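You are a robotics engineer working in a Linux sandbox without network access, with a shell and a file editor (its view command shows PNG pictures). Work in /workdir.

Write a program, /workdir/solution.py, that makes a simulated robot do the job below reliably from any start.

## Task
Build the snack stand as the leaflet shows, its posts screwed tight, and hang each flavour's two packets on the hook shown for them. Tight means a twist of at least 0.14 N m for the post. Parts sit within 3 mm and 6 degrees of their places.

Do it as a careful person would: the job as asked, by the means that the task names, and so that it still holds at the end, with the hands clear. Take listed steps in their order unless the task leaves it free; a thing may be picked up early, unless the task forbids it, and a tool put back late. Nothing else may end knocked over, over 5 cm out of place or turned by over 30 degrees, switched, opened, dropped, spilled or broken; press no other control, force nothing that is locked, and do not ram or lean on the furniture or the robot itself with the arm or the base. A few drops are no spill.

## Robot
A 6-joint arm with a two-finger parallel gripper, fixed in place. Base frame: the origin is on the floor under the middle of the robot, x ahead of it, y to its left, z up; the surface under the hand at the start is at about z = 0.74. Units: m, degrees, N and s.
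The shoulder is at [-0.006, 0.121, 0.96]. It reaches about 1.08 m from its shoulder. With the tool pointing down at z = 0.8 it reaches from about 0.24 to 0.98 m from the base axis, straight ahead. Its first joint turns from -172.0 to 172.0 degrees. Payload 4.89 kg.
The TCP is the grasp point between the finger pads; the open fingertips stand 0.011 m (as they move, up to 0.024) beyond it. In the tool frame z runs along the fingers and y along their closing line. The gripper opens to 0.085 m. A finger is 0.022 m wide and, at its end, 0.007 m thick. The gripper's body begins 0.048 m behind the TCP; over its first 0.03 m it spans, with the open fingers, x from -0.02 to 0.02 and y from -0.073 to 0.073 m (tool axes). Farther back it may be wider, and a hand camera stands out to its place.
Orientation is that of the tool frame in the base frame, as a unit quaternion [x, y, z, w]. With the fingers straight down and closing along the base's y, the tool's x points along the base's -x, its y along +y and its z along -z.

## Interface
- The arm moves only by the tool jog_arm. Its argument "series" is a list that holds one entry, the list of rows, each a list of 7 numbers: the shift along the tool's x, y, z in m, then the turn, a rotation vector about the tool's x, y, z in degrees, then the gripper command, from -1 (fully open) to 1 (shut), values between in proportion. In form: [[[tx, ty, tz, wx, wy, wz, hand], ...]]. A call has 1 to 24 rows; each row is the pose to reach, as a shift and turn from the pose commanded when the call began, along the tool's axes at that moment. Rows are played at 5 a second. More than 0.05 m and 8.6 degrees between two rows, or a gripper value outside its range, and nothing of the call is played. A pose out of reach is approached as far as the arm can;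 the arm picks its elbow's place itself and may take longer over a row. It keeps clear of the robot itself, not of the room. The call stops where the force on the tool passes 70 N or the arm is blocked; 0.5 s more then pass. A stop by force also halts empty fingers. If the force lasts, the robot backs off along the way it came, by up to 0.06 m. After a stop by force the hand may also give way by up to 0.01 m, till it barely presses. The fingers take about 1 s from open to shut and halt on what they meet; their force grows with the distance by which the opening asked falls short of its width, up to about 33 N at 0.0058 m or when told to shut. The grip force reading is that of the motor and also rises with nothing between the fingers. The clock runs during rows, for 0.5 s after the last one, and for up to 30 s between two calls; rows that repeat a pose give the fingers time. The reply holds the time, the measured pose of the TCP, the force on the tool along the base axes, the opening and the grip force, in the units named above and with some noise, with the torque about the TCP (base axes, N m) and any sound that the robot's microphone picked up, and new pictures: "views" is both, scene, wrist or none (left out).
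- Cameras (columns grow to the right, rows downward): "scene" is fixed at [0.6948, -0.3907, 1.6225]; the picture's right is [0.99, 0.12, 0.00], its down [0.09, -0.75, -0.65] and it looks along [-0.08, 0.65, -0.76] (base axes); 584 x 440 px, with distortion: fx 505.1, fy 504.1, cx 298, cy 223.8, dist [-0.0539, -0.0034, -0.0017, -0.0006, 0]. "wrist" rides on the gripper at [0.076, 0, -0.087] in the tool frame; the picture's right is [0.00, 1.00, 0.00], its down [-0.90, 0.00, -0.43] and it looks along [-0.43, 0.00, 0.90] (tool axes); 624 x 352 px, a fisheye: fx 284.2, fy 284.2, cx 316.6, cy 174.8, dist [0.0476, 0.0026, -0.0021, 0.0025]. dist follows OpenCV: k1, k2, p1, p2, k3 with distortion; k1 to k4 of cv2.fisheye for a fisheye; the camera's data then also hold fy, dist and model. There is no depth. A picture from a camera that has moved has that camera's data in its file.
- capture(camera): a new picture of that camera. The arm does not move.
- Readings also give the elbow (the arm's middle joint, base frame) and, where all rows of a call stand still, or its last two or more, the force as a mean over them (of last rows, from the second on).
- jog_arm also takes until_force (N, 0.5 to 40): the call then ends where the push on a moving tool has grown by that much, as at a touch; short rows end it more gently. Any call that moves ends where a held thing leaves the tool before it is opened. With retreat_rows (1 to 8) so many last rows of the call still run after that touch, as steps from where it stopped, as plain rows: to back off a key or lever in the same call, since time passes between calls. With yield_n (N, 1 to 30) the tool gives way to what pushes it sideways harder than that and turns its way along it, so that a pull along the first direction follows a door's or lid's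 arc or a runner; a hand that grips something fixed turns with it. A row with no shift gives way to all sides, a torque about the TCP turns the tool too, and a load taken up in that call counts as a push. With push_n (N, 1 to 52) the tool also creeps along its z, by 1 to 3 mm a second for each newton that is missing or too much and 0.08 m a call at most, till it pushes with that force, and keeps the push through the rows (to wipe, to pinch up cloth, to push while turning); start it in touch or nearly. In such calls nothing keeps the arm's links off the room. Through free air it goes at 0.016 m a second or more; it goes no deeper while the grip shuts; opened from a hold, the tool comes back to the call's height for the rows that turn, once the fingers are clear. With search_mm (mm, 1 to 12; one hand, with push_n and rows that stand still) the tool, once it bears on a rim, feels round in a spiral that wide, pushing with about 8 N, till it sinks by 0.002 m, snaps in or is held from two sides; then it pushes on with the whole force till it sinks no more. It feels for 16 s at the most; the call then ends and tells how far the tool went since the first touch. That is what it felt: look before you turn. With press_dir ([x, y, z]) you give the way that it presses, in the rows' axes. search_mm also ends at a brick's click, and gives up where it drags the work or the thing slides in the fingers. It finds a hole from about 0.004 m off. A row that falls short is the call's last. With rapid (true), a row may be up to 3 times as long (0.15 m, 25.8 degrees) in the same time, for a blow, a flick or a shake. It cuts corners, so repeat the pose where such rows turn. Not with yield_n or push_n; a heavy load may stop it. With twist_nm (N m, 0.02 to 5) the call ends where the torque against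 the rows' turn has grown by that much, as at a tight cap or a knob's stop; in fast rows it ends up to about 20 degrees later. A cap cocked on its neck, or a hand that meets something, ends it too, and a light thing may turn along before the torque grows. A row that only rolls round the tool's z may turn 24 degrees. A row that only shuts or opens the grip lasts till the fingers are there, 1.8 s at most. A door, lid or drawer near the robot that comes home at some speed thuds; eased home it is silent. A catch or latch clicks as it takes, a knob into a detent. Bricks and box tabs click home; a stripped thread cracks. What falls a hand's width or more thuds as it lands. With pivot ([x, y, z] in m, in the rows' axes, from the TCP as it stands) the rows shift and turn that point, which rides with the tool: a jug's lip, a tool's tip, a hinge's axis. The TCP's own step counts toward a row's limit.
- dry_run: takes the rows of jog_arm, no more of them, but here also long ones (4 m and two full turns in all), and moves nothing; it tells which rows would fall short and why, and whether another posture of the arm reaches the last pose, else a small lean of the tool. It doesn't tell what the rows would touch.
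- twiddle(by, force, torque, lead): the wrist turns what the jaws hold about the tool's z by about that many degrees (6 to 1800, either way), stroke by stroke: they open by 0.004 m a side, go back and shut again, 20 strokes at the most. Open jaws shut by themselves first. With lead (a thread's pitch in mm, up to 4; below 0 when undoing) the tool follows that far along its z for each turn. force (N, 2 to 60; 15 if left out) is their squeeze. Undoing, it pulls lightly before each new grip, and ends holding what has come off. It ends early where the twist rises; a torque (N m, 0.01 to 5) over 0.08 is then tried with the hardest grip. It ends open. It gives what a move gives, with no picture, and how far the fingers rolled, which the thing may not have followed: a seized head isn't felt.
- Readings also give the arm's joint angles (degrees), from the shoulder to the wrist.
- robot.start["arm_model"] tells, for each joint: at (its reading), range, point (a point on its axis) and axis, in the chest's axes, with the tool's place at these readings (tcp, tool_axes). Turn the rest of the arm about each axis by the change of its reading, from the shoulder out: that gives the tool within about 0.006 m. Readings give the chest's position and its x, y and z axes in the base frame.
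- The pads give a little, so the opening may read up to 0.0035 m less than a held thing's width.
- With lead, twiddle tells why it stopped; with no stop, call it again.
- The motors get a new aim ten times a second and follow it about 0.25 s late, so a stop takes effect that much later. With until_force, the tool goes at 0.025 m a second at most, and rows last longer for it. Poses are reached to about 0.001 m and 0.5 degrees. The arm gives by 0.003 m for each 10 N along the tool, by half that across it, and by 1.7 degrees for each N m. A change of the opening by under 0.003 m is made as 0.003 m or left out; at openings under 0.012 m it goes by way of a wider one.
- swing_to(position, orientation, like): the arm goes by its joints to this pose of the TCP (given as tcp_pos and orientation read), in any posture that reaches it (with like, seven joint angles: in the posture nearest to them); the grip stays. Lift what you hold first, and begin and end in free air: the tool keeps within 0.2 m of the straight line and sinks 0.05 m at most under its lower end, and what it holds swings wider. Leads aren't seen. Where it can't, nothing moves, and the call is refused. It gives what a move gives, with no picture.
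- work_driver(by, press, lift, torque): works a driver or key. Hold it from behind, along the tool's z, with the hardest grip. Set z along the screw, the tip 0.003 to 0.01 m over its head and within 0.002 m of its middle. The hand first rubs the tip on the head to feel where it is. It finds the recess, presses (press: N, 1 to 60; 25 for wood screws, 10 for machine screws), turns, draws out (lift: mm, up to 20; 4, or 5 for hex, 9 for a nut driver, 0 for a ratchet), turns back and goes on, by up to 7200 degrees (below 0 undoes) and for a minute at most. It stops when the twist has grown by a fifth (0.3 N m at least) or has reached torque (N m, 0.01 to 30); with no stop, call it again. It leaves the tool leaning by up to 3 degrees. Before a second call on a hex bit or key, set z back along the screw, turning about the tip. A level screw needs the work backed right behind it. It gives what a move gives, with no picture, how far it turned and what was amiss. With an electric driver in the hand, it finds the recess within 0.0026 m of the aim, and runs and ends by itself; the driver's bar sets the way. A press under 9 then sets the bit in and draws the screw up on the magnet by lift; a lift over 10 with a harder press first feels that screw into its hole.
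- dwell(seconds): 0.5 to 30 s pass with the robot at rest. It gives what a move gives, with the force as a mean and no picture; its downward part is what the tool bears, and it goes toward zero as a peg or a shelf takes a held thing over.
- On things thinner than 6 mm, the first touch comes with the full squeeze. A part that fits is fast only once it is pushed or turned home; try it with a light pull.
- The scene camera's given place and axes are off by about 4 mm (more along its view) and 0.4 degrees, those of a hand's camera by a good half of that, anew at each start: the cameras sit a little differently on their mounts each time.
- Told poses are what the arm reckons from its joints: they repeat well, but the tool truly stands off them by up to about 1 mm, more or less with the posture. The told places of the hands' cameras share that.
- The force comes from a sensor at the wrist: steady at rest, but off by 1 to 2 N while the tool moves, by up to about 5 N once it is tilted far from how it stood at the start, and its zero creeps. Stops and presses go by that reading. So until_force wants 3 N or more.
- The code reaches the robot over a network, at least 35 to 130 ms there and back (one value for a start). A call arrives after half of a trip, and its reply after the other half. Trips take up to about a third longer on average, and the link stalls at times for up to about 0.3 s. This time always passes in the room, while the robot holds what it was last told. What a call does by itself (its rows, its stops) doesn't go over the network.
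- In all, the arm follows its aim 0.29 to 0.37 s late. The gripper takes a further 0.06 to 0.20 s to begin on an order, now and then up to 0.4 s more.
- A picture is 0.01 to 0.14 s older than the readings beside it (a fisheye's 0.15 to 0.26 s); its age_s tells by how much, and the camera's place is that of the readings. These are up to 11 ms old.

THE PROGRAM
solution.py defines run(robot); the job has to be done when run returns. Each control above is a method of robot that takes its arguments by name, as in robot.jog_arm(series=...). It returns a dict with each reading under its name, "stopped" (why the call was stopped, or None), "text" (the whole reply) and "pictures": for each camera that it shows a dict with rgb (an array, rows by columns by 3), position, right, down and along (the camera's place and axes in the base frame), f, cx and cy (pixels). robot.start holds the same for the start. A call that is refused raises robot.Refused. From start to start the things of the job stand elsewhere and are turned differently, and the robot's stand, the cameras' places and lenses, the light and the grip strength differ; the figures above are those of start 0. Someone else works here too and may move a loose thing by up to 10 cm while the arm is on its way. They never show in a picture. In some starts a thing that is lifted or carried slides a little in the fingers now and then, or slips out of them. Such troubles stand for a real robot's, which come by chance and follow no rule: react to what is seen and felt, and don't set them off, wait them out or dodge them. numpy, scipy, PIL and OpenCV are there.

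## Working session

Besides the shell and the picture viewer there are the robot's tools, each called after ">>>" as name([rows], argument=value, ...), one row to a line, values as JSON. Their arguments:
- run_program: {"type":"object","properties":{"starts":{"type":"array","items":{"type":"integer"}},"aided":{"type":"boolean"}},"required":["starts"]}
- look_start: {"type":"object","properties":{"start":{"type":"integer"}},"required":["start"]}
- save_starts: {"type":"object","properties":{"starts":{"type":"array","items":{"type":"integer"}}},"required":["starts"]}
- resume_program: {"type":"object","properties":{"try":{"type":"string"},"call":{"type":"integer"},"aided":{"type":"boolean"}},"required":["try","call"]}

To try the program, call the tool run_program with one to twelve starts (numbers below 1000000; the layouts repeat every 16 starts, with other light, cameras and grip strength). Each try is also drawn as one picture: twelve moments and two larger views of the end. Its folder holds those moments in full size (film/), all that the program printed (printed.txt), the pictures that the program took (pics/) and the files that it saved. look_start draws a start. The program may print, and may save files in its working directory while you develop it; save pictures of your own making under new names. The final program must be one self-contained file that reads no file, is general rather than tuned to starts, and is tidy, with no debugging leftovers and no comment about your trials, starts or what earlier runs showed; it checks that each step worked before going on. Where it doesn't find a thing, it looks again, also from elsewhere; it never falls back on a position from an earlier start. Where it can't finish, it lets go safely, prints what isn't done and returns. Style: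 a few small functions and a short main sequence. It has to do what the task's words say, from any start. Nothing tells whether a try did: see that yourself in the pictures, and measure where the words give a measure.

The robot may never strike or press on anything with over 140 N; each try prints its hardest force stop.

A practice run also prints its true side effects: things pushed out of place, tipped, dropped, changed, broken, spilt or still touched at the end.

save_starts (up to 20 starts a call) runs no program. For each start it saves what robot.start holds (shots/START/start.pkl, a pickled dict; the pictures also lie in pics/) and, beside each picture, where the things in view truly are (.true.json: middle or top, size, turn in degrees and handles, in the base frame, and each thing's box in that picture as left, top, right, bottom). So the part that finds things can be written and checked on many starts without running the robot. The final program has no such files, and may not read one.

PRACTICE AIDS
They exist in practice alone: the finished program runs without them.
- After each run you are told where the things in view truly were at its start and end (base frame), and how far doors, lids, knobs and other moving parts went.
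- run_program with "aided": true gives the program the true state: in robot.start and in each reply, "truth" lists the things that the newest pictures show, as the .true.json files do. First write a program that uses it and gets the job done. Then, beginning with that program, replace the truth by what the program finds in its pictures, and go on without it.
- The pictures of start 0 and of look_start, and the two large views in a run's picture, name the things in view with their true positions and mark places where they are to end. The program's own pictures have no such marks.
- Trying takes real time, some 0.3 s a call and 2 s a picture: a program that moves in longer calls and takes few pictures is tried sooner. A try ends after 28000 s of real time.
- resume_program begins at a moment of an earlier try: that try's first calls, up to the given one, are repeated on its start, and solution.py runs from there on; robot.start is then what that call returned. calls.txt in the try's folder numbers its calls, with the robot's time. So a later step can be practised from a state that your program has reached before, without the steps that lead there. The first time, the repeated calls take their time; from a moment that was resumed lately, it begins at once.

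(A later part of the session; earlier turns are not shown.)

```bash
cd /workdir && cat src/a_head.py src/b_shapes.py src/c_view.py
```

```text
"""Builds the snack stand: posts, rail, hooks, two rounds of packets, head sign.

Every thing is a set of coloured convex parts. The same parts are used to find it
in the hand camera's pictures, to measure it in the fingers, and to keep clear of it.
Poses are 4 x 4 matrices in metres; shapes and offsets are written in millimetres.
"""
import contextlib
import itertools
from functools import cached_property, lru_cache

import cv2
import numpy as np
from numpy.linalg import inv as inverse
from scipy.ndimage import map_coordinates
from scipy.spatial import ConvexHull
from scipy.spatial.transform import Rotation

cv2.setNumThreads(1)

MM = 0.001
TABLE = 0.74
UP = np.array([0.0, 0.0, 1.0])
FLAVOURS = ("blue", "black", "orange")  # aloo, pudina, ratlami: left to right on the leaflet
SEATS = (-79, 0, 79)


class Trouble(Exception):
    """A step did not work out."""


# ---------------------------------------------------------------- poses

def pose(position=(0, 0, 0), rotation=np.eye(3)):
    matrix = np.eye(4)
    matrix[:3, :3], matrix[:3, 3] = rotation, position
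    return matrix


def shift(x=0, y=0, z=0):
    return pose(np.array([x, y, z]) * MM)


def turn(axis, degrees):
    c, s = np.cos(np.radians(degrees)), np.sin(np.radians(degrees))
    i, j = {"x": (1, 2), "y": (2, 0), "z": (0, 1)}[axis]
    matrix = np.eye(4)
    matrix[i, i], matrix[i, j], matrix[j, i], matrix[j, j] = c, -s, s, c
    return matrix


def twist(step):
    """The pose given by a shift in millimetres and a rotation vector in degrees."""
    return pose(np.array(step[:3]) * MM, cv2.Rodrigues(np.radians(np.array(step[3:], float)))[0])


def untwist(matrix):
    return np.r_[matrix[:3, 3] / MM, Rotation.from_matrix(matrix[:3, :3]).as_rotvec(degrees=True)]


def carry(matrix, points):
    return points @ matrix[:3, :3].T + matrix[:3, 3]


def unit(vectors):
    return vectors / (np.linalg.norm(vectors, axis=-1, keepdims=True) + 1e-12)


def cross(a, b):
    return np.array([a[1] * b[2] - a[2] * b[1], a[2] * b[0] - a[0] * b[2], a[0] * b[1] - a[1] * b[0]])


def gap(a, b):
    """The distance between two poses in millimetres."""
    return np.linalg.norm(a[:3, 3] - b[:3, 3]) / MM


def bearing(vector):
    return np.degrees(np.arctan2(vector[1], vector[0]))


def is_upright(matrix):
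    return matrix[2, 2] > 0.9


def angle(a, b):
    return np.degrees(np.arccos(np.clip(unit(a) @ unit(b), -1, 1)))


# ---------------------------------------------------------------- shapes

class Part:
    """A convex piece of one colour. Pieces without a colour only hide and block."""

    def __init__(self, colour, corners):
        self.colour = colour
        self.hull = ConvexHull(np.array(corners, float) * MM)
        self.corners = self.hull.points[self.hull.vertices]
        self.planes = np.unique(self.hull.equations.round(6), axis=0)
        self.centre = self.corners.mean(0)
        self.radius = np.linalg.norm(self.corners - self.centre, axis=1).max()

    @cached_property
    def skin(self):
        """Points spread over the surface, the closer the smaller the piece is."""
        spacing, triangles = max(4 * MM, self.radius / 16), self.hull.points[self.hull.simplices]
        points = []
        for triangle in triangles:
            n = int(np.linalg.norm(triangle - np.roll(triangle, 1, 0), axis=1).max() / spacing) + 1
            points.append(np.array([(i, j, n - i - j) for i in range(n + 1) for j in range(n + 1 - i)]) @ triangle / n)
        points = np.concatenate([self.corners, *points])
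        return points[np.unique((points / spacing).round(), axis=0, return_index=True)[1]]

    def outline(self, eye):
        """Both ends of the edges that bound the piece as seen from eye."""
        hull = self.hull
        facing = hull.equations[:, :3] @ eye + hull.equations[:, 3] > 0
        face, corner = np.nonzero(facing[:, None] & ~facing[hull.neighbors])
        return [hull.points[hull.simplices[face, (corner + k) % 3]] for k in (1, 2)]


def grid(*values):
    return list(itertools.product(*map(np.atleast_1d, values)))


def box(colour, xs, ys, zs):
    return Part(colour, grid(xs, ys, zs))


def rod(colour, start, end, diameter, end_diameter=None):
    axis = unit(np.subtract(end, start))
    a = unit(np.cross(axis, np.eye(3)[np.argmin(abs(axis))]))
    phases = np.arange(16)[:, None] * np.pi / 8
    ring = 0.506 * (np.cos(phases) * a + np.sin(phases) * np.cross(axis, a))
    return Part(colour, np.r_[start + ring * diameter, end + ring * (end_diameter or diameter)])


def pouch(colour, *sections):
    """A stretch of a packet's body from (height, thickness) sections shaped like a lens."""
    return Part(colour, [(x, side * (1 + (thickness / 2 - 1) * (1 - (x / 29) ** 2)), z)
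                         for z, thickness in sections for x in np.linspace(-29, 29, 7) for side in (-1, 1)])


def sheet(xs, heights):
    """Points on the leaflet, which leans back."""
    return [(x, height / 2 - 96, height * 0.866) for x in xs for height in heights]


def packet_parts(colour):
    return [box(colour, (-29, 29), (-1, 1), (78, 108)), pouch(colour, (78, 2), (66, 11), (54, 15)),
            pouch("white", (54, 15), (43, 17)), pouch(colour, (43, 17), (0, 17)),
            rod("not " + colour, (0, -0.1, HOLE), (0, 0.1, HOLE), 11.2)]


ENDS, HOLE = (-118, 118), 93  # where the posts stand, and how high a packet's hole is
BOARDS = ("hook board", "packet board")
FIXTURES, FLAT = (*BOARDS, "leaflet"), (*BOARDS, "foot")
SHAPES = {
    "foot": [box("red", (-135, 135), (-62.5, 62.5), (4, 8))]
    + [rod("not red", (x, 37.5, 8), (x, 37.5, 23), 8) for x in ENDS],
    "post": [rod("pale", (0, 0, 0), (0, 0, 114), 16), rod("black", (0, 0, 114), (0, 0, 130), 25),
             rod("metal", (0, 0, 130), (0, 0, 159), 9), rod("metal", (0, 0, 159), (0, 0, 167), 9, 4)],
    "rail": [box("red", (-110, 110), (-3, 3), (0, 20))] + [rod("red", (x, 0, 0), (x, 0, 20), 19) for x in ENDS]
    + [box("red", (x + d - 2, x + d + 2), (-3, 3), (20, 24)) for x in SEATS for d in (-12.3, 12.3)],
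    "hook": [box("metal", (-9, 9), (-2.5, 2.5), (2, 17)), box("metal", (-9, 9), (-6.5, 6.5), (-19, 2)),
             rod("wire", (0, -6, -11), (0, -70, -11), 4), rod("wire", (0, -70, -11), (0, -82, -7.5), 4)],
    "sign": [box("yellow", (-128, 128), (-2, 2), (20, 73))]
    + [rod("yellow", (x, 0, 0), (x, 0, 20), 17) for x in ENDS],
    "hook board": [box("wood", (-135, 135), (-125, 125), (0, 10)), box(None, (-105, 105), (-34, -28), (10, 40))],
    "packet board": [box("wood", (-125, 125), (-110, 110), (0, 10))]
    + [box(None, (-120, 120), (y - 18, y + 18), (10, 28)) for y in (-80, -5)],
    "leaflet": [Part(None, [*sheet((-210, 210), (0, 306)), (-210, 97, 0), (210, 97, 0)]),
                Part("red", [*sheet((73, 196), (20, 76)), (135, -73, 42.5)])],
    **{colour: packet_parts(colour) for colour in FLAVOURS},
}


@lru_cache(None)
def squeezed(kind, width):
    """The parts of a packet that is pressed to this width."""
    return [Part(part.colour, part.corners / MM * (width / 58, 58 / width, 1)) for part in SHAPES[kind]]


def fingertip(width):
    """How far the fingertips stand beyond the TCP at this opening."""
    return 24.5 - 57.15 + np.sqrt(57.15 ** 2 - (width / 2 - 5.3) ** 2)


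@lru_cache(None)
def hand_parts(width):
    """Pads, fingers, links and palm in the tool's frame at an opening in whole millimetres."""
    half, tip = width / 2 + 0.15, fingertip(width)
    pad = [(-11, tip), (7, tip), (11, tip - 3.7), (11, tip - 37.5), (-11, tip - 37.5)]
    links = [(8, [(half + 7, tip - 6), (half + 13, tip - 8), (half + 14, tip - 40), (half + 7, tip - 40)]),
             (14, [(half + 2, tip - 39), (half + 31, tip - 41), (half + 31, tip - 54), (half + 2, tip - 54)]),
             (20, [(half + 1, tip - 44), (half + 13, tip - 40), (20, -95), (6, -95)]),
             (14, [(half + 20, tip - 48), (half + 31, tip - 48), (68, -95), (50, -100)])]
    return ([Part("black", [(x, side * y, z) for x, z in pad for y in (half, half + 6.5)]) for side in (-1, 1)]
            + [Part(None, [(x, side * y, z) for x in (-depth, depth) for y, z in outline])
               for side in (-1, 1) for depth, outline in links]
            + [box(None, (-21, 21), (-40, 40), (-100, -57))])


class Thing:
    def __init__(self, kind, where, parts=None):
        self.kind, self.pose, self.parts = kind, where, parts or SHAPES[kind]
        self.share = 0  # of its outline, when it was found

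    def point(self, x=0, y=0, z=0):
        return carry(self.pose, np.array([x, y, z]) * MM)

    def centre(self):
        corners = np.concatenate([part.corners for part in self.parts])
        return carry(self.pose, (corners.min(0) + corners.max(0)) / 2)

    def skin(self):
        return carry(self.pose, np.concatenate([part.skin for part in self.parts]))

    def set_on_table(self, within=3):
        """Lets a thing that is at about the table's height rest just on it."""
        height = self.skin()[:, 2].min() - TABLE
        if height < within * MM:
            self.pose = pose(-height * UP) @ self.pose

    def distances(self, points):
        """How far each point is outside the thing, in millimetres; a little less near corners."""
        local, least = carry(inverse(self.pose), points), np.full(len(points), 50 * MM)
        for part in self.parts:
            near = np.nonzero(((local - part.centre) ** 2).sum(1) < (part.radius + 30 * MM) ** 2)[0]
            least[near] = np.minimum(least[near], (part.planes[:, :3] @ local[near].T + part.planes[:, 3:]).max(0))
        return least / MM


# ---------------------------------------------------------------- pictures

# Each colour as soft ranges (out, in, in, out) of hue, saturation, value and chroma, the table being grey.
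# Relief is how far a pixel differs from its surroundings.
COLOURS = {
    "red": dict(hue=(-35, -25, 7, 12), saturation=(0.15, 0.3), chroma=(0.08, 0.16)),
    "orange": dict(hue=(5, 10, 20, 25), saturation=(0.15, 0.3), chroma=(0.08, 0.16)),
    "wood": dict(hue=(20, 25, 37, 42), saturation=(0.18, 0.28), chroma=(0.05, 0.1)),
    "yellow": dict(hue=(36, 42, 85, 95), saturation=(0.3, 0.45), chroma=(0.06, 0.12)),
    "blue": dict(hue=(214, 220, 250, 265), saturation=(0.17, 0.28), chroma=(0.06, 0.12)),
    "black": dict(value=(0.58, 0.38), chroma=(0.16, 0.1)),
    "white": dict(saturation=(0.25, 0.15), value=(0.4, 0.6)),
    "metal": dict(saturation=(0.3, 0.12), value=(0.25, 0.4)),
    "pale": dict(saturation=(0.5, 0.3), value=(0.15, 0.3)),
    "wire": dict(saturation=(0.35, 0.15), value=(0.2, 0.35), relief=(0.03, 0.1)),
    "table": dict(saturation=(0.08, 0.04), value=(0.4, 0.55)),
}


class Lens:
    """What is learnt about the hand camera: its true seat and the table's colour in it."""

    def __init__(self):
        self.seat = np.eye(4)
        self.grey = np.full(3, 175.0)

    def balance(self, views):
        """Takes the commonest pale colour next to the colourful things for the table's."""
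        samples = []
        for view in views:
            _, saturation, value = cv2.split(cv2.cvtColor(view.rgb, cv2.COLOR_RGB2HSV))
            near = cv2.dilate(((saturation > 110) & (value > 80)).astype(np.uint8), np.ones((41, 41)))
            samples.append(cv2.blur(view.rgb, (5, 5))[(near > 0) & (saturation < 70) & (value > 90)][::5])
        pale = np.concatenate(samples).astype(float)
        tint = pale[:, [0, 2]] / pale[:, [1]]
        counts, *bins = np.histogram2d(*tint.T, bins=60, range=[(0.7, 1.3)] * 2)
        peak = np.unravel_index(cv2.blur(counts, (3, 3)).argmax(), counts.shape)
        common = abs(tint - [edges[i] + 0.005 for edges, i in zip(bins, peak)]).max(1) < 0.025
        self.grey = np.percentile(pale[common], 65, axis=0)
        for view in views:
            view.maps.clear()


class View:
    """One picture of the hand camera, with the hand's place."""

    def __init__(self, reply, lens):
        self.data = reply["pictures"]["wrist"]
        self.rgb, self.lens, self.maps = self.data["rgb"], lens, {}
        axes = np.array([self.data[name] for name in ("right", "down", "along")]).T
        self.told = pose(self.data["position"], Rotation.from_matrix(axes).as_matrix())
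        self.hand = Thing("hand", tool_pose(reply), hand_parts(round(reply["gripper_width"] / MM)))

    @property
    def eye(self):
        return (self.told @ self.lens.seat)[:3, 3]

    def project(self, points):
        x, y, z = np.moveaxis(carry(inverse(self.told @ self.lens.seat), points), -1, 0)
        radius = np.hypot(x, y) + 1e-9
        a = np.minimum(np.arctan2(radius, z), 1.5)
        scale = a * np.polyval([*self.data["dist"][3::-1], 1], a * a) / radius
        return np.stack([self.data["f"] * x * scale + self.data["cx"],
                         self.data["fy"] * y * scale + self.data["cy"]], -1)

    def map(self, colour):
        """How well each pixel fits a colour, 0 to 255; "clear" is what the hand leaves open."""
        if colour.startswith("not "):
            return 255 - self.map(colour[4:])
        if colour not in self.maps:
            self.maps[colour] = self.area_past([]) if colour == "clear" else self.colour_area(colour)
        return self.maps[colour]

    def colour_area(self, colour):
        balanced = cv2.GaussianBlur((self.rgb / self.lens.grey).astype(np.float32), (3, 3), 0.6)
        hue, saturation, value = cv2.split(cv2.cvtColor(balanced, cv2.COLOR_RGB2HSV))
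        measures = dict(hue=(hue + 60) % 360 - 60, saturation=saturation, value=value, chroma=saturation * value)
        if "relief" in COLOURS[colour]:
            measures["relief"] = abs(balanced - cv2.medianBlur(self.rgb, 21) / self.lens.grey).max(2)
        fit = 255.0
        for name, bounds in COLOURS[colour].items():
            for out, within in (bounds[:2], bounds[:-3:-1])[:len(bounds) // 2]:
                fit = fit * np.clip((measures[name] - out) / (within - out), 0, 1)
        if "relief" in COLOURS[colour]:
            fit = cv2.morphologyEx(fit, cv2.MORPH_CLOSE, np.ones((3, 3)))
        return fit.astype(np.uint8)

    def area_past(self, screens):
        """The part of the picture that neither the hand nor these things cover."""
        area = np.zeros(self.rgb.shape[:2], np.uint8)
        cv2.circle(area, (round(self.data["cx"]), round(self.data["cy"])), 305, 255, -1)
        for thing in (self.hand, *screens):
            for part in thing.parts:
                pixels = self.project(carry(thing.pose, part.corners if thing is self.hand else part.skin))
                cv2.fillConvexPoly(area, cv2.convexHull(pixels.round().astype(np.int32)), 0)
        return cv2.erode(area, np.ones((5, 5)), borderValue=0)


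def tool_pose(reply):
    return pose(reply["tcp_pos"], Rotation.from_quat(reply["orientation"]).as_matrix())


def sample(image, pixels):
    pixels = pixels.astype(np.float32)
    return cv2.remap(image, pixels[..., 0], pixels[..., 1], cv2.INTER_LINEAR).astype(np.float32)


def first_hits(eye, rays, things):
    """How far each ray goes till it meets a part, and that part's colour."""
    distance, colour = np.full(len(rays), np.inf), np.full(len(rays), None)
    for thing in things:
        start, along = carry(inverse(thing.pose), eye), rays @ thing.pose[:3, :3]
        for part in thing.parts:
            offset = part.centre - start
            near = np.nonzero(offset @ offset - (along @ offset) ** 2 < part.radius ** 2)[0]
            if len(near):
                slope = along[near] @ part.planes[:, :3].T + 1e-12
                reach = -(part.planes[:, :3] @ start + part.planes[:, 3]) / slope
                enter = np.where(slope < 0, reach, 0).max(1)
                hit = (enter < np.where(slope > 0, reach, np.inf).min(1)) & (enter < distance[near])
                distance[near[hit]] = enter[hit]
                colour[near[hit]] = "black" if thing.kind == "hand" else part.colour
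    return distance, colour


# ---------------------------------------------------------------- measuring by outlines

class Outline:
    """The points of a thing's outline that a view should show against another colour."""

    def __init__(self, thing, view, others):
        self.thing, self.view = thing, view
        eye = carry(inverse(thing.pose), view.eye)
        points, outward, owners = [], [], []
        for part in (part for part in thing.parts if part.colour):
            a, b = part.outline(eye)
            spacing = max(0.014 * np.linalg.norm(part.centre - eye), part.radius / 20)
            ends = np.r_[0, np.cumsum(np.linalg.norm(b - a, axis=1))]
            steps = np.interp(np.arange(spacing / 2, ends[-1], spacing), ends, np.arange(len(ends)))
            edge = steps.astype(int)
            spots = a[edge] + (b - a)[edge] * (steps % 1)[:, None]
            across = unit(np.cross((b - a)[edge], spots - eye))
            points.append(spots)
            outward.append(across * np.sign((across * (spots - part.centre)).sum(1))[:, None])
            owners += [part] * len(spots)
        points, colours = np.concatenate(points), np.array([part.colour for part in owners])
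        distance = np.linalg.norm(points - eye, axis=1)
        outward = np.concatenate(outward) * distance[:, None] / view.data["f"]
        keep = sample(view.map("clear"), view.project(carry(thing.pose, points))[None])[0] > 250
        keep |= thing is view.hand
        scene = list(dict.fromkeys([thing, view.hand, *others]))
        for side in (-1, 2.5):
            depth, colour = first_hits(view.eye, unit(carry(thing.pose, points + side * outward) - view.eye), scene)
            keep &= depth > distance - np.where((side < 0) & (colour == colours), 25, 4) * MM
        keep &= np.array([own == f"not {behind}" if own.startswith("not ") else own != behind
                          for own, behind in zip(colours, colour)])
        self.points, self.outward, self.colours = points[keep], outward[keep], colours[keep]
        self.owners = np.array([id(part) for part in owners])[keep]

    def pixels(self, offset=0):
        return self.view.project(carry(self.thing.pose, self.points + offset))

    def match(self, reach):
        """Looks across the outline, reach pixels each way, for the edge with the right colour inside."""
        pixels = self.pixels()
        self.normals = unit(self.pixels(self.outward) - pixels)
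        offsets = np.arange(-reach - 2, reach + 2.1, 0.5)
        lines = pixels[:, None] + self.normals[:, None] * offsets[:, None]
        shades = sample(self.view.rgb, lines) / self.view.lens.grey
        contrast = np.linalg.norm(shades[:, 5:-3] - shades[:, 3:-5], axis=2)
        fits = np.zeros(lines.shape[:2])
        for colour in set(self.colours):
            fits[self.colours == colour] = sample(self.view.map(colour), lines[self.colours == colour]) / 255
        score = contrast * np.clip(fits[:, :-8] - 0.8 * fits[:, 8:], 0, 1)
        best = (score / (1 + (offsets[4:-4] / reach) ** 2)).argmax(1)
        rows = np.arange(len(best))
        around = np.clip(best[:, None] + np.arange(-3, 4), 0, contrast.shape[1] - 1)
        weights = contrast[rows[:, None], around]
        weights = np.clip(weights - 0.6 * weights.max(1, keepdims=True), 1e-9, None)
        found = (offsets[4:-4][around] * weights).sum(1) / weights.sum(1)
        self.targets, self.valid = pixels + self.normals * found[:, None], score[rows, best] > 0.02

    def errors(self):
        return ((self.pixels() - self.targets) * self.normals).sum(1)[self.valid]


def adjust(outlines, place, spreads, reaches):
    """Finds the step for place(step) that lays the outlines on their edges; spreads bound each value."""
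    spreads = np.array(spreads, float)
    step, free = np.zeros(len(spreads)), np.nonzero(spreads)[0]

    def errors(trial):
        place(trial)
        return np.concatenate([outline.errors() for outline in outlines])

    for reach in reaches:
        for outline in outlines:
            outline.match(reach)
        error = errors(step)
        slopes = np.array([errors(step + 0.1 * np.eye(len(step))[i]) - error for i in free]).T / 0.1
        prior, change = np.diag(4 / spreads[free] ** 2), np.zeros(len(free))
        for tolerance in np.geomspace(reach, reach / 4, 5):
            weighted = slopes.T / (1 + ((error + slopes @ change) / tolerance) ** 2) ** 2
            change = -np.linalg.solve(weighted @ slopes + prior, weighted @ error + prior @ step[free])
        step[free] += change
        place(step)


def found_share(outlines, within):
    """How much of the outlines lies on edges; small parts count as much as large ones."""
    owners, counts = np.unique(np.concatenate([outline.owners for outline in outlines]), return_counts=True)
    hits = np.concatenate([outline.owners[outline.valid][abs(outline.errors()) < within] for outline in outlines])
    return np.average((hits == owners[:, None]).sum(1) / counts, weights=np.minimum(counts, 15))


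def outlines_of(things, views, scene):
    outlines = (Outline(thing, view, scene) for thing in things for view in views)
    return [outline for outline in outlines if len(outline.points) > 2]


def measure(group, views, scene, spreads, frame=None, reaches=(6, 4, 2, 2)):
    """Moves a rigid group of things onto its outline and tells what share of the outline was found.

    The spreads are the likely shifts (mm) and turns (degrees) along the frame's axes.
    The share is nan for a group that is out of sight.
    """
    frame = pose(group[0].centre()) if frame is None else frame
    relative = [inverse(frame) @ thing.pose for thing in group]
    outlines = outlines_of(group, views, scene + group)

    def place(step):
        moved = frame @ twist(step)
        for thing, local in zip(group, relative):
            thing.pose = moved @ local

    if sum(len(outline.points) for outline in outlines) < 15:
        return np.nan
    adjust(outlines, place, spreads, reaches)
    return found_share(outlines, 0.6 * reaches[-1])


def calibrate(lens, foot, views):
    """Finds the camera's true seat from the open fingers and from the foot, seen from many sides."""
    for reaches in ((12, 8, 5, 3), (3, 2, 2)):
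        outlines = outlines_of([foot], views, []) + [Outline(view.hand, view, []) for view in views]
        seat, start = lens.seat, foot.pose

        def place(step):
            lens.seat = seat @ twist(step[:6])
            foot.pose = start @ shift(*step[6:8]) @ turn("z", step[8])

        adjust(outlines, place, (10, 10, 10, 2, 2, 2, 20, 20, 5), reaches)
```

```bash
cd /workdir && cat src/d_search.py src/e_arm.py
```

```text
# ---------------------------------------------------------------- searching

def around(half_x, half_y, z, count=4):
    xs, ys = np.linspace(-half_x, half_x, count + 2)[1:-1], np.linspace(-half_y, half_y, count + 2)[1:-1]
    return grid((-half_x, half_x), ys, z) + grid(xs, (-half_y, half_y), z)


def packet_probes(colour):
    return [(colour, 3, grid((-24, -12, 12, 24), 0, (84, 102))), (colour, 2, grid((-23, 23), 0, (33, 66))),
            ("white", 1, grid((-20, -10, 0, 10, 20), 0, 48)),
            ("not " + colour, 3, grid((-37, 37), 0, (66, 102)) + grid((-20, 0, 20), 0, 118))]


# Spots on and beside each thing, as (colour, weight, points), that tell it from others.
PROBES = {
    "foot": [("red", 2, around(129, 57, 8)), ("not red", 2, around(142, 69, 8)),
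             ("white", 1, grid(range(-50, 51, 10), -45, 8))],
    "post": [("black", 3, around(7, 7, 122, 2)), ("not black", 2, around(22, 22, 122, 2)),
             ("wire", 2, grid(0, 0, (50, 75, 100, 140, 150, 160)))],
    "rail": [("red", 1, grid(np.linspace(-123, 123, 12), 0, 12)),
             ("not red", 1, grid((-90, -30, 30, 90), (-16, 16), 12) + grid((-135, 135), 0, 12))],
    "hook": [("wire", 2, grid((-5, 5), 0, (0, -12, 12))), ("wire", 3, grid(0, range(-75, -10, 10), -11)),
             ("not wire", 3, grid((-18, 18), 0, (-8, 12)) + grid((-10, 10), (-70, -50, -30), -11)
              + grid(0, (-70, -50, -30), (-21, -1)) + [(0, 16, 0), (0, -94, -5)])],
    "sign": [("yellow", 1, grid(np.linspace(-123, 123, 8), 0, (26, 68)) + grid(ENDS, 0, 10)),
             ("not yellow", 1, grid((-136, 136), 0, 68) + grid((-90, -30, 30, 90), 0, 86))],
    "hook board": [("wood", 1, around(129, 119, 10)), ("not wood", 1, around(142, 132, 10))],
    "packet board": [("wood", 1, around(119, 104, 10)), ("not wood", 1, around(132, 117, 10))],
    "leaflet": [("red", 2, sheet((-135, 0, 85, 135, 185), [25])), ("red", 1, sheet((-135, 0, 135), [112])),
                ("white", 2, sheet((-190, -80, -55, 55), (25, 112)))],
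    **{colour: packet_probes(colour) for colour in FLAVOURS},
}

# How each thing usually stands or lies, above a point of the table.
RESTS = {
    **dict.fromkeys(FIXTURES + ("foot",), [shift()]),
    **dict.fromkeys(("post", "rail", "sign"), [shift(z=10)]),
    **dict.fromkeys(FLAVOURS, [shift(z=5), shift(0, -54, 12) @ turn("x", -90)]),
    "hook": [shift(z=40) @ turn("x", 2)],
}


class Chart:
    """Colours over a square of the table, level by level, as the views agree on them past the screens."""

    CELL = 3 * MM

    def __init__(self, views, centre, half, screens=()):
        self.views, self.levels, self.size = views, {}, int(2 * half / self.CELL)
        self.origin = np.array([centre[0] - half, centre[1] - half, TABLE])
        self.areas = [view.area_past(screens) for view in views]

    def level(self, colour, height):
        if (colour, height) not in self.levels:
            steps = np.arange(0, self.size + 2, 3) * self.CELL
            points = self.origin + np.stack(np.broadcast_arrays(steps[:, None], steps, height * MM), -1)
            fine = np.stack(np.meshgrid(*[np.arange(self.size) / 3] * 2), -1)
            total, seen = 0.0, 0.3
            for view, area in zip(self.views, self.areas):
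                pixels = sample(view.project(points).astype(np.float32), fine)
                clear = sample(area, pixels) / 255
                total, seen = total + clear * sample(view.map(colour), pixels), seen + clear
            self.levels[colour, height] = (total / seen).astype(np.uint8)
        return self.levels[colour, height]


def agreement(kind, means):
    """The score for the mean fit, 0 to 255, of each group of a thing's probes."""
    weights = [weight for _, weight, _ in PROBES[kind]]
    return np.prod([(0.05 + mean / 268) ** (weight / sum(weights)) for mean, weight in zip(means, weights)], axis=0)


def rested(chart, kind, rest):
    """Sets a resting thing on each cell of its colour, turned every way; gives the best scores and poses."""
    groups = [(colour, carry(rest, np.array(points) * MM)) for colour, _, points in PROBES[kind]]
    anchor = groups[0][1][0] * (1, 1, 0)
    extent = max(np.linalg.norm((points - anchor)[:, :2], axis=1).max() for _, points in groups)
    border = int(extent / chart.CELL) + 2
    levels = [[np.pad(chart.level(colour, 2 * round(z / MM / 2)), border) for z in points[:, 2]]
              for colour, points in groups]
    spread = np.ones((25, 25) if kind == "foot" else (3, 3))  # something may lie on the foot
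    coloured = cv2.dilate(levels[0][0], spread)[border:-border, border:-border] > 70
    cells, width = np.flatnonzero(np.pad(coloured, border)), chart.size + 2 * border
    best, yaws = np.zeros((2, len(cells)))
    for yaw in np.linspace(0, 360, int(extent * 900), endpoint=False):
        means, spin = [], turn("z", yaw)[:2, :3].T / chart.CELL
        for maps, (_, points) in zip(levels, groups):
            offsets = ((points - anchor) @ spin).round().astype(int) @ (width, 1)
            hits = sum(level.take(cells + offset).astype(np.uint16) for level, offset in zip(maps, offsets))
            means.append(hits / np.float32(len(maps)))
        score = agreement(kind, means)
        yaws[score > best] = yaw
        best = np.maximum(best, score)
    places = chart.origin + np.c_[cells // width - border, cells % width - border, 0 * cells] * chart.CELL
    return [(best[i], pose(places[i]) @ turn("z", yaws[i]) @ pose(-anchor) @ rest)
            for i in np.argsort(-best)[:1500] if best[i] > 0.35]


def tumbled(chart, kind, throws=100000, kept=400, steps=24):
    """Throws a thing at random on the cells of its colour and betters the best throws; gives scores and poses."""
    random, heights = np.random.default_rng(0), range(0, 210, round(chart.CELL / MM))
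    solids = [np.stack([chart.level(colour, z) for z in heights], -1) for colour, _, _ in PROBES[kind]]
    probes = [np.array(points) * MM / chart.CELL for _, _, points in PROBES[kind]]
    middle, cells = probes[0].mean(0), np.argwhere(solids[0] > 90)
    corners = ConvexHull(Thing(kind, pose()).skin() / chart.CELL - middle)
    corners = corners.points[np.unique((corners.points @ random.normal(size=(3, 40))).argmax(0))]
    if not len(cells):
        return []

    def scores(places, turns):
        turns = turns.as_matrix()
        spots = (np.moveaxis(places[:, :, None] + turns @ (points - middle).T, 1, 0) for points in probes)
        means = [map_coordinates(*pair, order=1, mode="nearest").mean(1) for pair in zip(solids, spots)]
        lowest = (places[:, 2:] + turns[:, 2] @ corners.T).min(1) * chart.CELL / MM
        return agreement(kind, means) * np.interp(lowest, (-9, -2, 12, 36, 180), (0.3, 1, 1, 0.9, 0.7))

    odds = (solids[0][tuple(cells.T)] / 255) ** 4 / (1 + (cells[:, 2] / 15) ** 2)
    turns = Rotation.from_quat(random.normal(size=(throws, 4)))
    places = random.choice(cells, throws, p=odds / odds.sum()) - turns.apply(random.choice(probes[0] - middle, throws))
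    best = np.argsort(-scores(places, turns))[:kept]
    for size in np.geomspace(2, 0.4, 12):
        jolts = random.normal(size=(kept * steps, 6)) * np.tile(np.linspace(0, size, steps), kept)[:, None]
        places = places[best.repeat(steps)] + jolts[:, :3]
        turns = Rotation.from_rotvec(jolts[:, 3:] / 8) * turns[best.repeat(steps)]
        score = scores(places, turns)
        best = score.reshape(kept, steps).argmax(1) + steps * np.arange(kept)
    return [(score[i], pose(chart.origin + (places[i] - turns[i].apply(middle)) * chart.CELL, turns[i].as_matrix()))
            for i in best]


def guesses(chart, kind, anyhow=False):
    """The likeliest distinct poses of such a thing, at its usual rest or lying anyhow, best first."""
    found = tumbled(chart, kind) if anyhow else [match for rest in RESTS[kind] for match in rested(chart, kind, rest)]
    marks = np.concatenate([part.corners[:1] for part in SHAPES[kind]])
    taken = np.zeros((0, *marks.shape))
    for score, where in sorted(found, key=lambda match: -match[0]):
        spots = carry(where, marks)
        if len(taken) < 100 and (np.linalg.norm(taken - spots, axis=2).max(1) > 20 * MM).all():
            taken = np.r_[taken, [spots]]
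            yield score, Thing(kind, where)


LEVEL, LOOSE = (10, 10, 0, 0, 0, 10), (6, 6, 6, 12, 12, 12)
SURE, LIKELY, GONE = 0.7, 0.45, 0.35  # shares of an outline


def overlaps(thing, others):
    skin, below = thing.skin(), () if thing.kind in FIXTURES else FLAT
    return any((other.distances(skin) < 2).mean() > 0.2 for other in others if other.kind not in below)


def fit(thing, views, scene, spreads):
    """Settles a guess on its outline and tells the share found."""
    measure([thing], views, scene, spreads)
    share = measure([thing], views, scene, spreads, reaches=(3, 2))
    if thing.kind not in FIXTURES + FLAT:
        thing.set_on_table()
    return np.nan_to_num(share)


def best_of(trials, count, known):
    """Up to count things that are apart from the known ones and each other, out of (merit, thing) pairs."""
    found = []
    for _, thing in sorted(trials, key=lambda trial: -trial[0]):
        if len(found) < count and not overlaps(thing, known + found):
            found.append(thing)
    return found


def find(kind, count, chart, known):
    """Up to count things of a kind, at their usual rest, that are none of the known ones."""
    spreads = (10, 10, 5, 5, 5, 10) if kind in FLAVOURS else LEVEL if kind in FIXTURES + FLAT else (10, 10, 3, 1, 1, 10)
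    found, fair = [], []
    fresh = ((score, thing) for score, thing in guesses(chart, kind) if not overlaps(thing, known + found)
             and (kind not in FIXTURES or angle(thing.pose[:3, 1], thing.point() * (1, 1, 0)) < 90))
    for score, thing in itertools.islice(fresh, 6 + 2 * count):
        share = thing.share = fit(thing, chart.views, known + found, spreads)
        if share > SURE and kind not in BOARDS and not overlaps(thing, known + found):
            found.append(thing)
        elif share > LIKELY:
            fair.append((share + score, thing))
        if len(found) == count:
            break
    return found + best_of(fair, count - len(found), known + found)


# Slim things, whose roll about their length a chart hardly tells: that axis, a point on it, and their sides.
SLIM = {"hook": ("y", (0, -40, -11), 4), "rail": ("x", (0, 0, 10), 4), "post": ("z", (0, 0, 0), 1)}


def rolls(thing):
    """A packet both ways round, or a slim thing with each of its sides turned up."""
    if thing.kind in FLAVOURS:
        return [thing, Thing(thing.kind, thing.pose @ shift(z=100) @ turn("y", 180))]
    if thing.kind not in SLIM:
        return [thing]
    axis, point, sides = SLIM[thing.kind]
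    poses = [thing.pose @ shift(*point) @ turn(axis, degrees) @ inverse(shift(*point)) for degrees in range(360)]
    first = np.argmax([where[2, 0 if axis == "z" else 2] for where in poses])
    return [Thing(thing.kind, poses[(first + 90 * side) % 360]) for side in range(sides)]


def find_anyhow(kind, count, chart, known):
    """Up to count things of a kind that may have fallen and are none of the known ones."""
    trials, scene = [], [thing for thing in known if thing.kind != "foot"]
    for anyhow in (False, True):
        fresh = (guess for guess in guesses(chart, kind, anyhow) if not overlaps(guess[1], known))
        for score, guess in itertools.islice(fresh, 2 + 2 * count + 4 * anyhow):
            for thing in rolls(guess):
                thing.share = fit(thing, chart.views, scene, LOOSE)
                if thing.share > LIKELY:
                    trials.append((thing.share + score / 2, thing))
    return best_of(trials, count, known)


# ---------------------------------------------------------------- the arm

DOWN = turn("y", 180)
SHOULDER = np.array([0.06, 0.0, 0.96])
STRETCH, ROLL, STEEP = 0.812, 168, -0.45  # limits of the arm's length, the wrist's roll, the tool's upward part
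UPPER_ARM, FOREARM, REARING = 0.425, 0.392, 112  # their lengths, and how far the upper arm may be raised backward
EYE, SIGHT = np.array([0.076, 0, -0.087]), np.array([-0.43, 0, 0.903])  # the camera's place and view on the tool
WIDE = 85  # the widest opening


class Posture:
    """How the arm stands for a pose of the tool."""

    def __init__(self, tool):
        outer = tool[:3, 3] - 0.2422 * tool[:3, 2]
        x, y, _ = outer - SHOULDER
        swing = np.arctan2(y, x) - np.arcsin(0.134 / max(np.hypot(x, y), 0.134))
        self.side = np.array([-np.sin(swing), np.cos(swing), 0])
        link = unit(cross(tool[:3, 2], self.side))
        inner = outer - 0.1 * link - 0.134 * self.side
        self.stretch = np.linalg.norm(inner - SHOULDER)
        bend = np.arccos(min((UPPER_ARM ** 2 + self.stretch ** 2 - FOREARM ** 2) / (2 * UPPER_ARM * self.stretch), 1))
        rearing = bend + np.arcsin((inner - SHOULDER)[2] / self.stretch)
        elbow = SHOULDER + UPPER_ARM * (np.cos(rearing) * cross(self.side, UP) + np.sin(rearing) * UP)
        self.joints = [outer, outer - 0.1 * link, inner, elbow]
        self.roll = np.degrees(np.arctan2(link @ tool[:3, 1], -link @ tool[:3, 0]))
        self.slant = 4 * (1 + tool[2, 2]) ** 2
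        self.strain = abs(self.roll) / 1000 + self.slant
        self.possible = bool(0.25 < self.stretch < STRETCH and abs(self.roll) < ROLL and np.degrees(rearing) < REARING
                             and abs(tool[:3, 2] @ self.side) < 0.87 and tool[2, 2] < STEEP)


def rolled(tool, roll):
    return tool @ turn("z", roll - Posture(tool).roll)


def lifted(tool, load, height):
    """The pose raised till the load's points are at that height, leaning outward where the arm is too short."""
    points = carry(tool, load)
    pivot, side = pose(points[points[:, 2].argmin()]), Posture(tool).side
    for lean in range(45):
        high = pivot @ twist([0, 0, 0, *(-lean * side)]) @ inverse(pivot) @ tool
        high[2, 3] += max(height - carry(high, load)[:, 2].min(), 0)
        if Posture(high).stretch < STRETCH:
            break
    return high


def ascent(tool, load, height):
    """Poses straight up from this one till the load is at that height."""
    lowest = carry(tool, load)[:, 2].min()
    levels = np.linspace(lowest, height, max(int((height - lowest) / 0.04) + 2, 0))
    return [tool] + [lifted(tool, load, level) for level in levels[1:]]


def crossing(start, end):
    """Poses from one place to another that go round the base and keep the wrist's roll within its range."""
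    ends = np.array([[*tool[:3, 3], *tool[:3, 2], Posture(tool).roll, np.hypot(*tool[:2, 3])] for tool in (start, end)])
    change = ends[1] - ends[0]
    turning = np.hypot(abs(change[6]) + abs(bearing(start[:3, 3]) - bearing(end[:3, 3])), angle(*ends[:, 3:6]))
    for values in np.linspace(*ends, int(max(np.linalg.norm(change[:3]) / 0.042, turning / 6)) + 2):
        values[:2] *= max(min(values[7], 0.55) / np.hypot(*values[:2]), 1)
        z = unit(values[3:6])
        y = unit(cross(z, (1, 0, 0)))
        yield rolled(pose(values[:3], np.c_[cross(y, z), y, z]), values[6])


class Arm:
    """Moves the robot and keeps track of the pose and opening that it was told."""

    def __init__(self, robot):
        self.robot, self.reply, self.opening = robot, robot.start, WIDE
        self.aim = self.tool
        self.carried = None  # the width of what is being carried

    @property
    def tool(self):
        return tool_pose(self.reply)

    @property
    def width(self):
        return self.reply["gripper_width"] / MM

    def grips(self, width):
        """Whether the fingers press on something that wide."""
        return max(width - 9, width / 2) < self.width < width + 2 and self.reply["gripper_force"] > 0.8

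    def jog(self, poses, views="none", **guard):
        """One call; gives the reason if it ended early."""
        steps = [untwist(inverse(self.aim) @ tool) for tool in poses]
        rows = [[*map(float, step * (MM, MM, MM, 1, 1, 1)), 1 - 2 * self.opening / WIDE] for step in steps]
        try:
            self.reply = self.robot.jog_arm(series=[rows], views=views, **guard)
        except self.robot.Refused as refusal:
            raise Trouble(refusal) from refusal
        stopped = self.reply["stopped"] or ""
        self.aim = self.tool if stopped or "push_n" in guard else poses[-1]
        if self.carried and not self.grips(self.carried):
            raise Trouble("the thing has slipped out of the fingers")
        return stopped

    def follow(self, poses, stride=45, **guard):
        """Goes through the poses in strides of so many millimetres; tells whether a touch ended it."""
        rows = []
        for start, end in zip([self.aim, *poses], poses):
            step = untwist(inverse(start) @ end)
            effort = max(np.linalg.norm(step[:3]) / stride, np.linalg.norm(step[3:]) / 6.5)
            rows += [start @ twist(step * share) for share in np.linspace(0, 1, int(effort + 1.999))[1:]]
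        for first in range(0, len(rows), 22):
            stopped = self.jog(rows[first:first + 22], **guard)
            if "left the tool" in stopped:  # a soft thing that gives may read so too; jog checks the grip
                steps = [np.linalg.norm(untwist(inverse(self.aim) @ row)) for row in rows[first:first + 22]]
                return self.follow(rows[first + np.argmin(steps) + 1:], stride, **guard)
            if stopped and guard:
                return True
            if stopped:
                raise Trouble(stopped)
        return False

    def settle(self, tool):
        """Goes to a pose nearby and allows for what the readings show to be left."""
        self.follow([tool], stride=15)
        self.jog([tool] * 2)
        self.aim = self.aim @ twist(untwist(inverse(self.aim) @ self.tool) * 0.7)

    def rub(self, sweep):
        """Slides to and fro by a vector while pressing lightly."""
        shares = np.interp(np.arange(1, 25), (0, 6, 18, 24), (0, 1, -1, 0))
        self.jog([pose(share * sweep) @ self.aim for share in shares], push_n=4, yield_n=4)

    def grip(self, opening):
        self.opening, self.carried = opening, None
        for _ in range(4):
            if not self.jog([self.aim] * 3):
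                break

    def picture(self):
        self.jog([self.aim] * 2, views="wrist")
        return self.reply

    def tighten(self):
        """Screws down what is between the fingers; tells whether it came tight."""
        self.reply = self.robot.twiddle(by=1800, lead=1.25, torque=0.2, force=20)
        self.aim, self.opening = self.tool, round(self.width)
        return "rose to the torque" in self.reply["text"]
```

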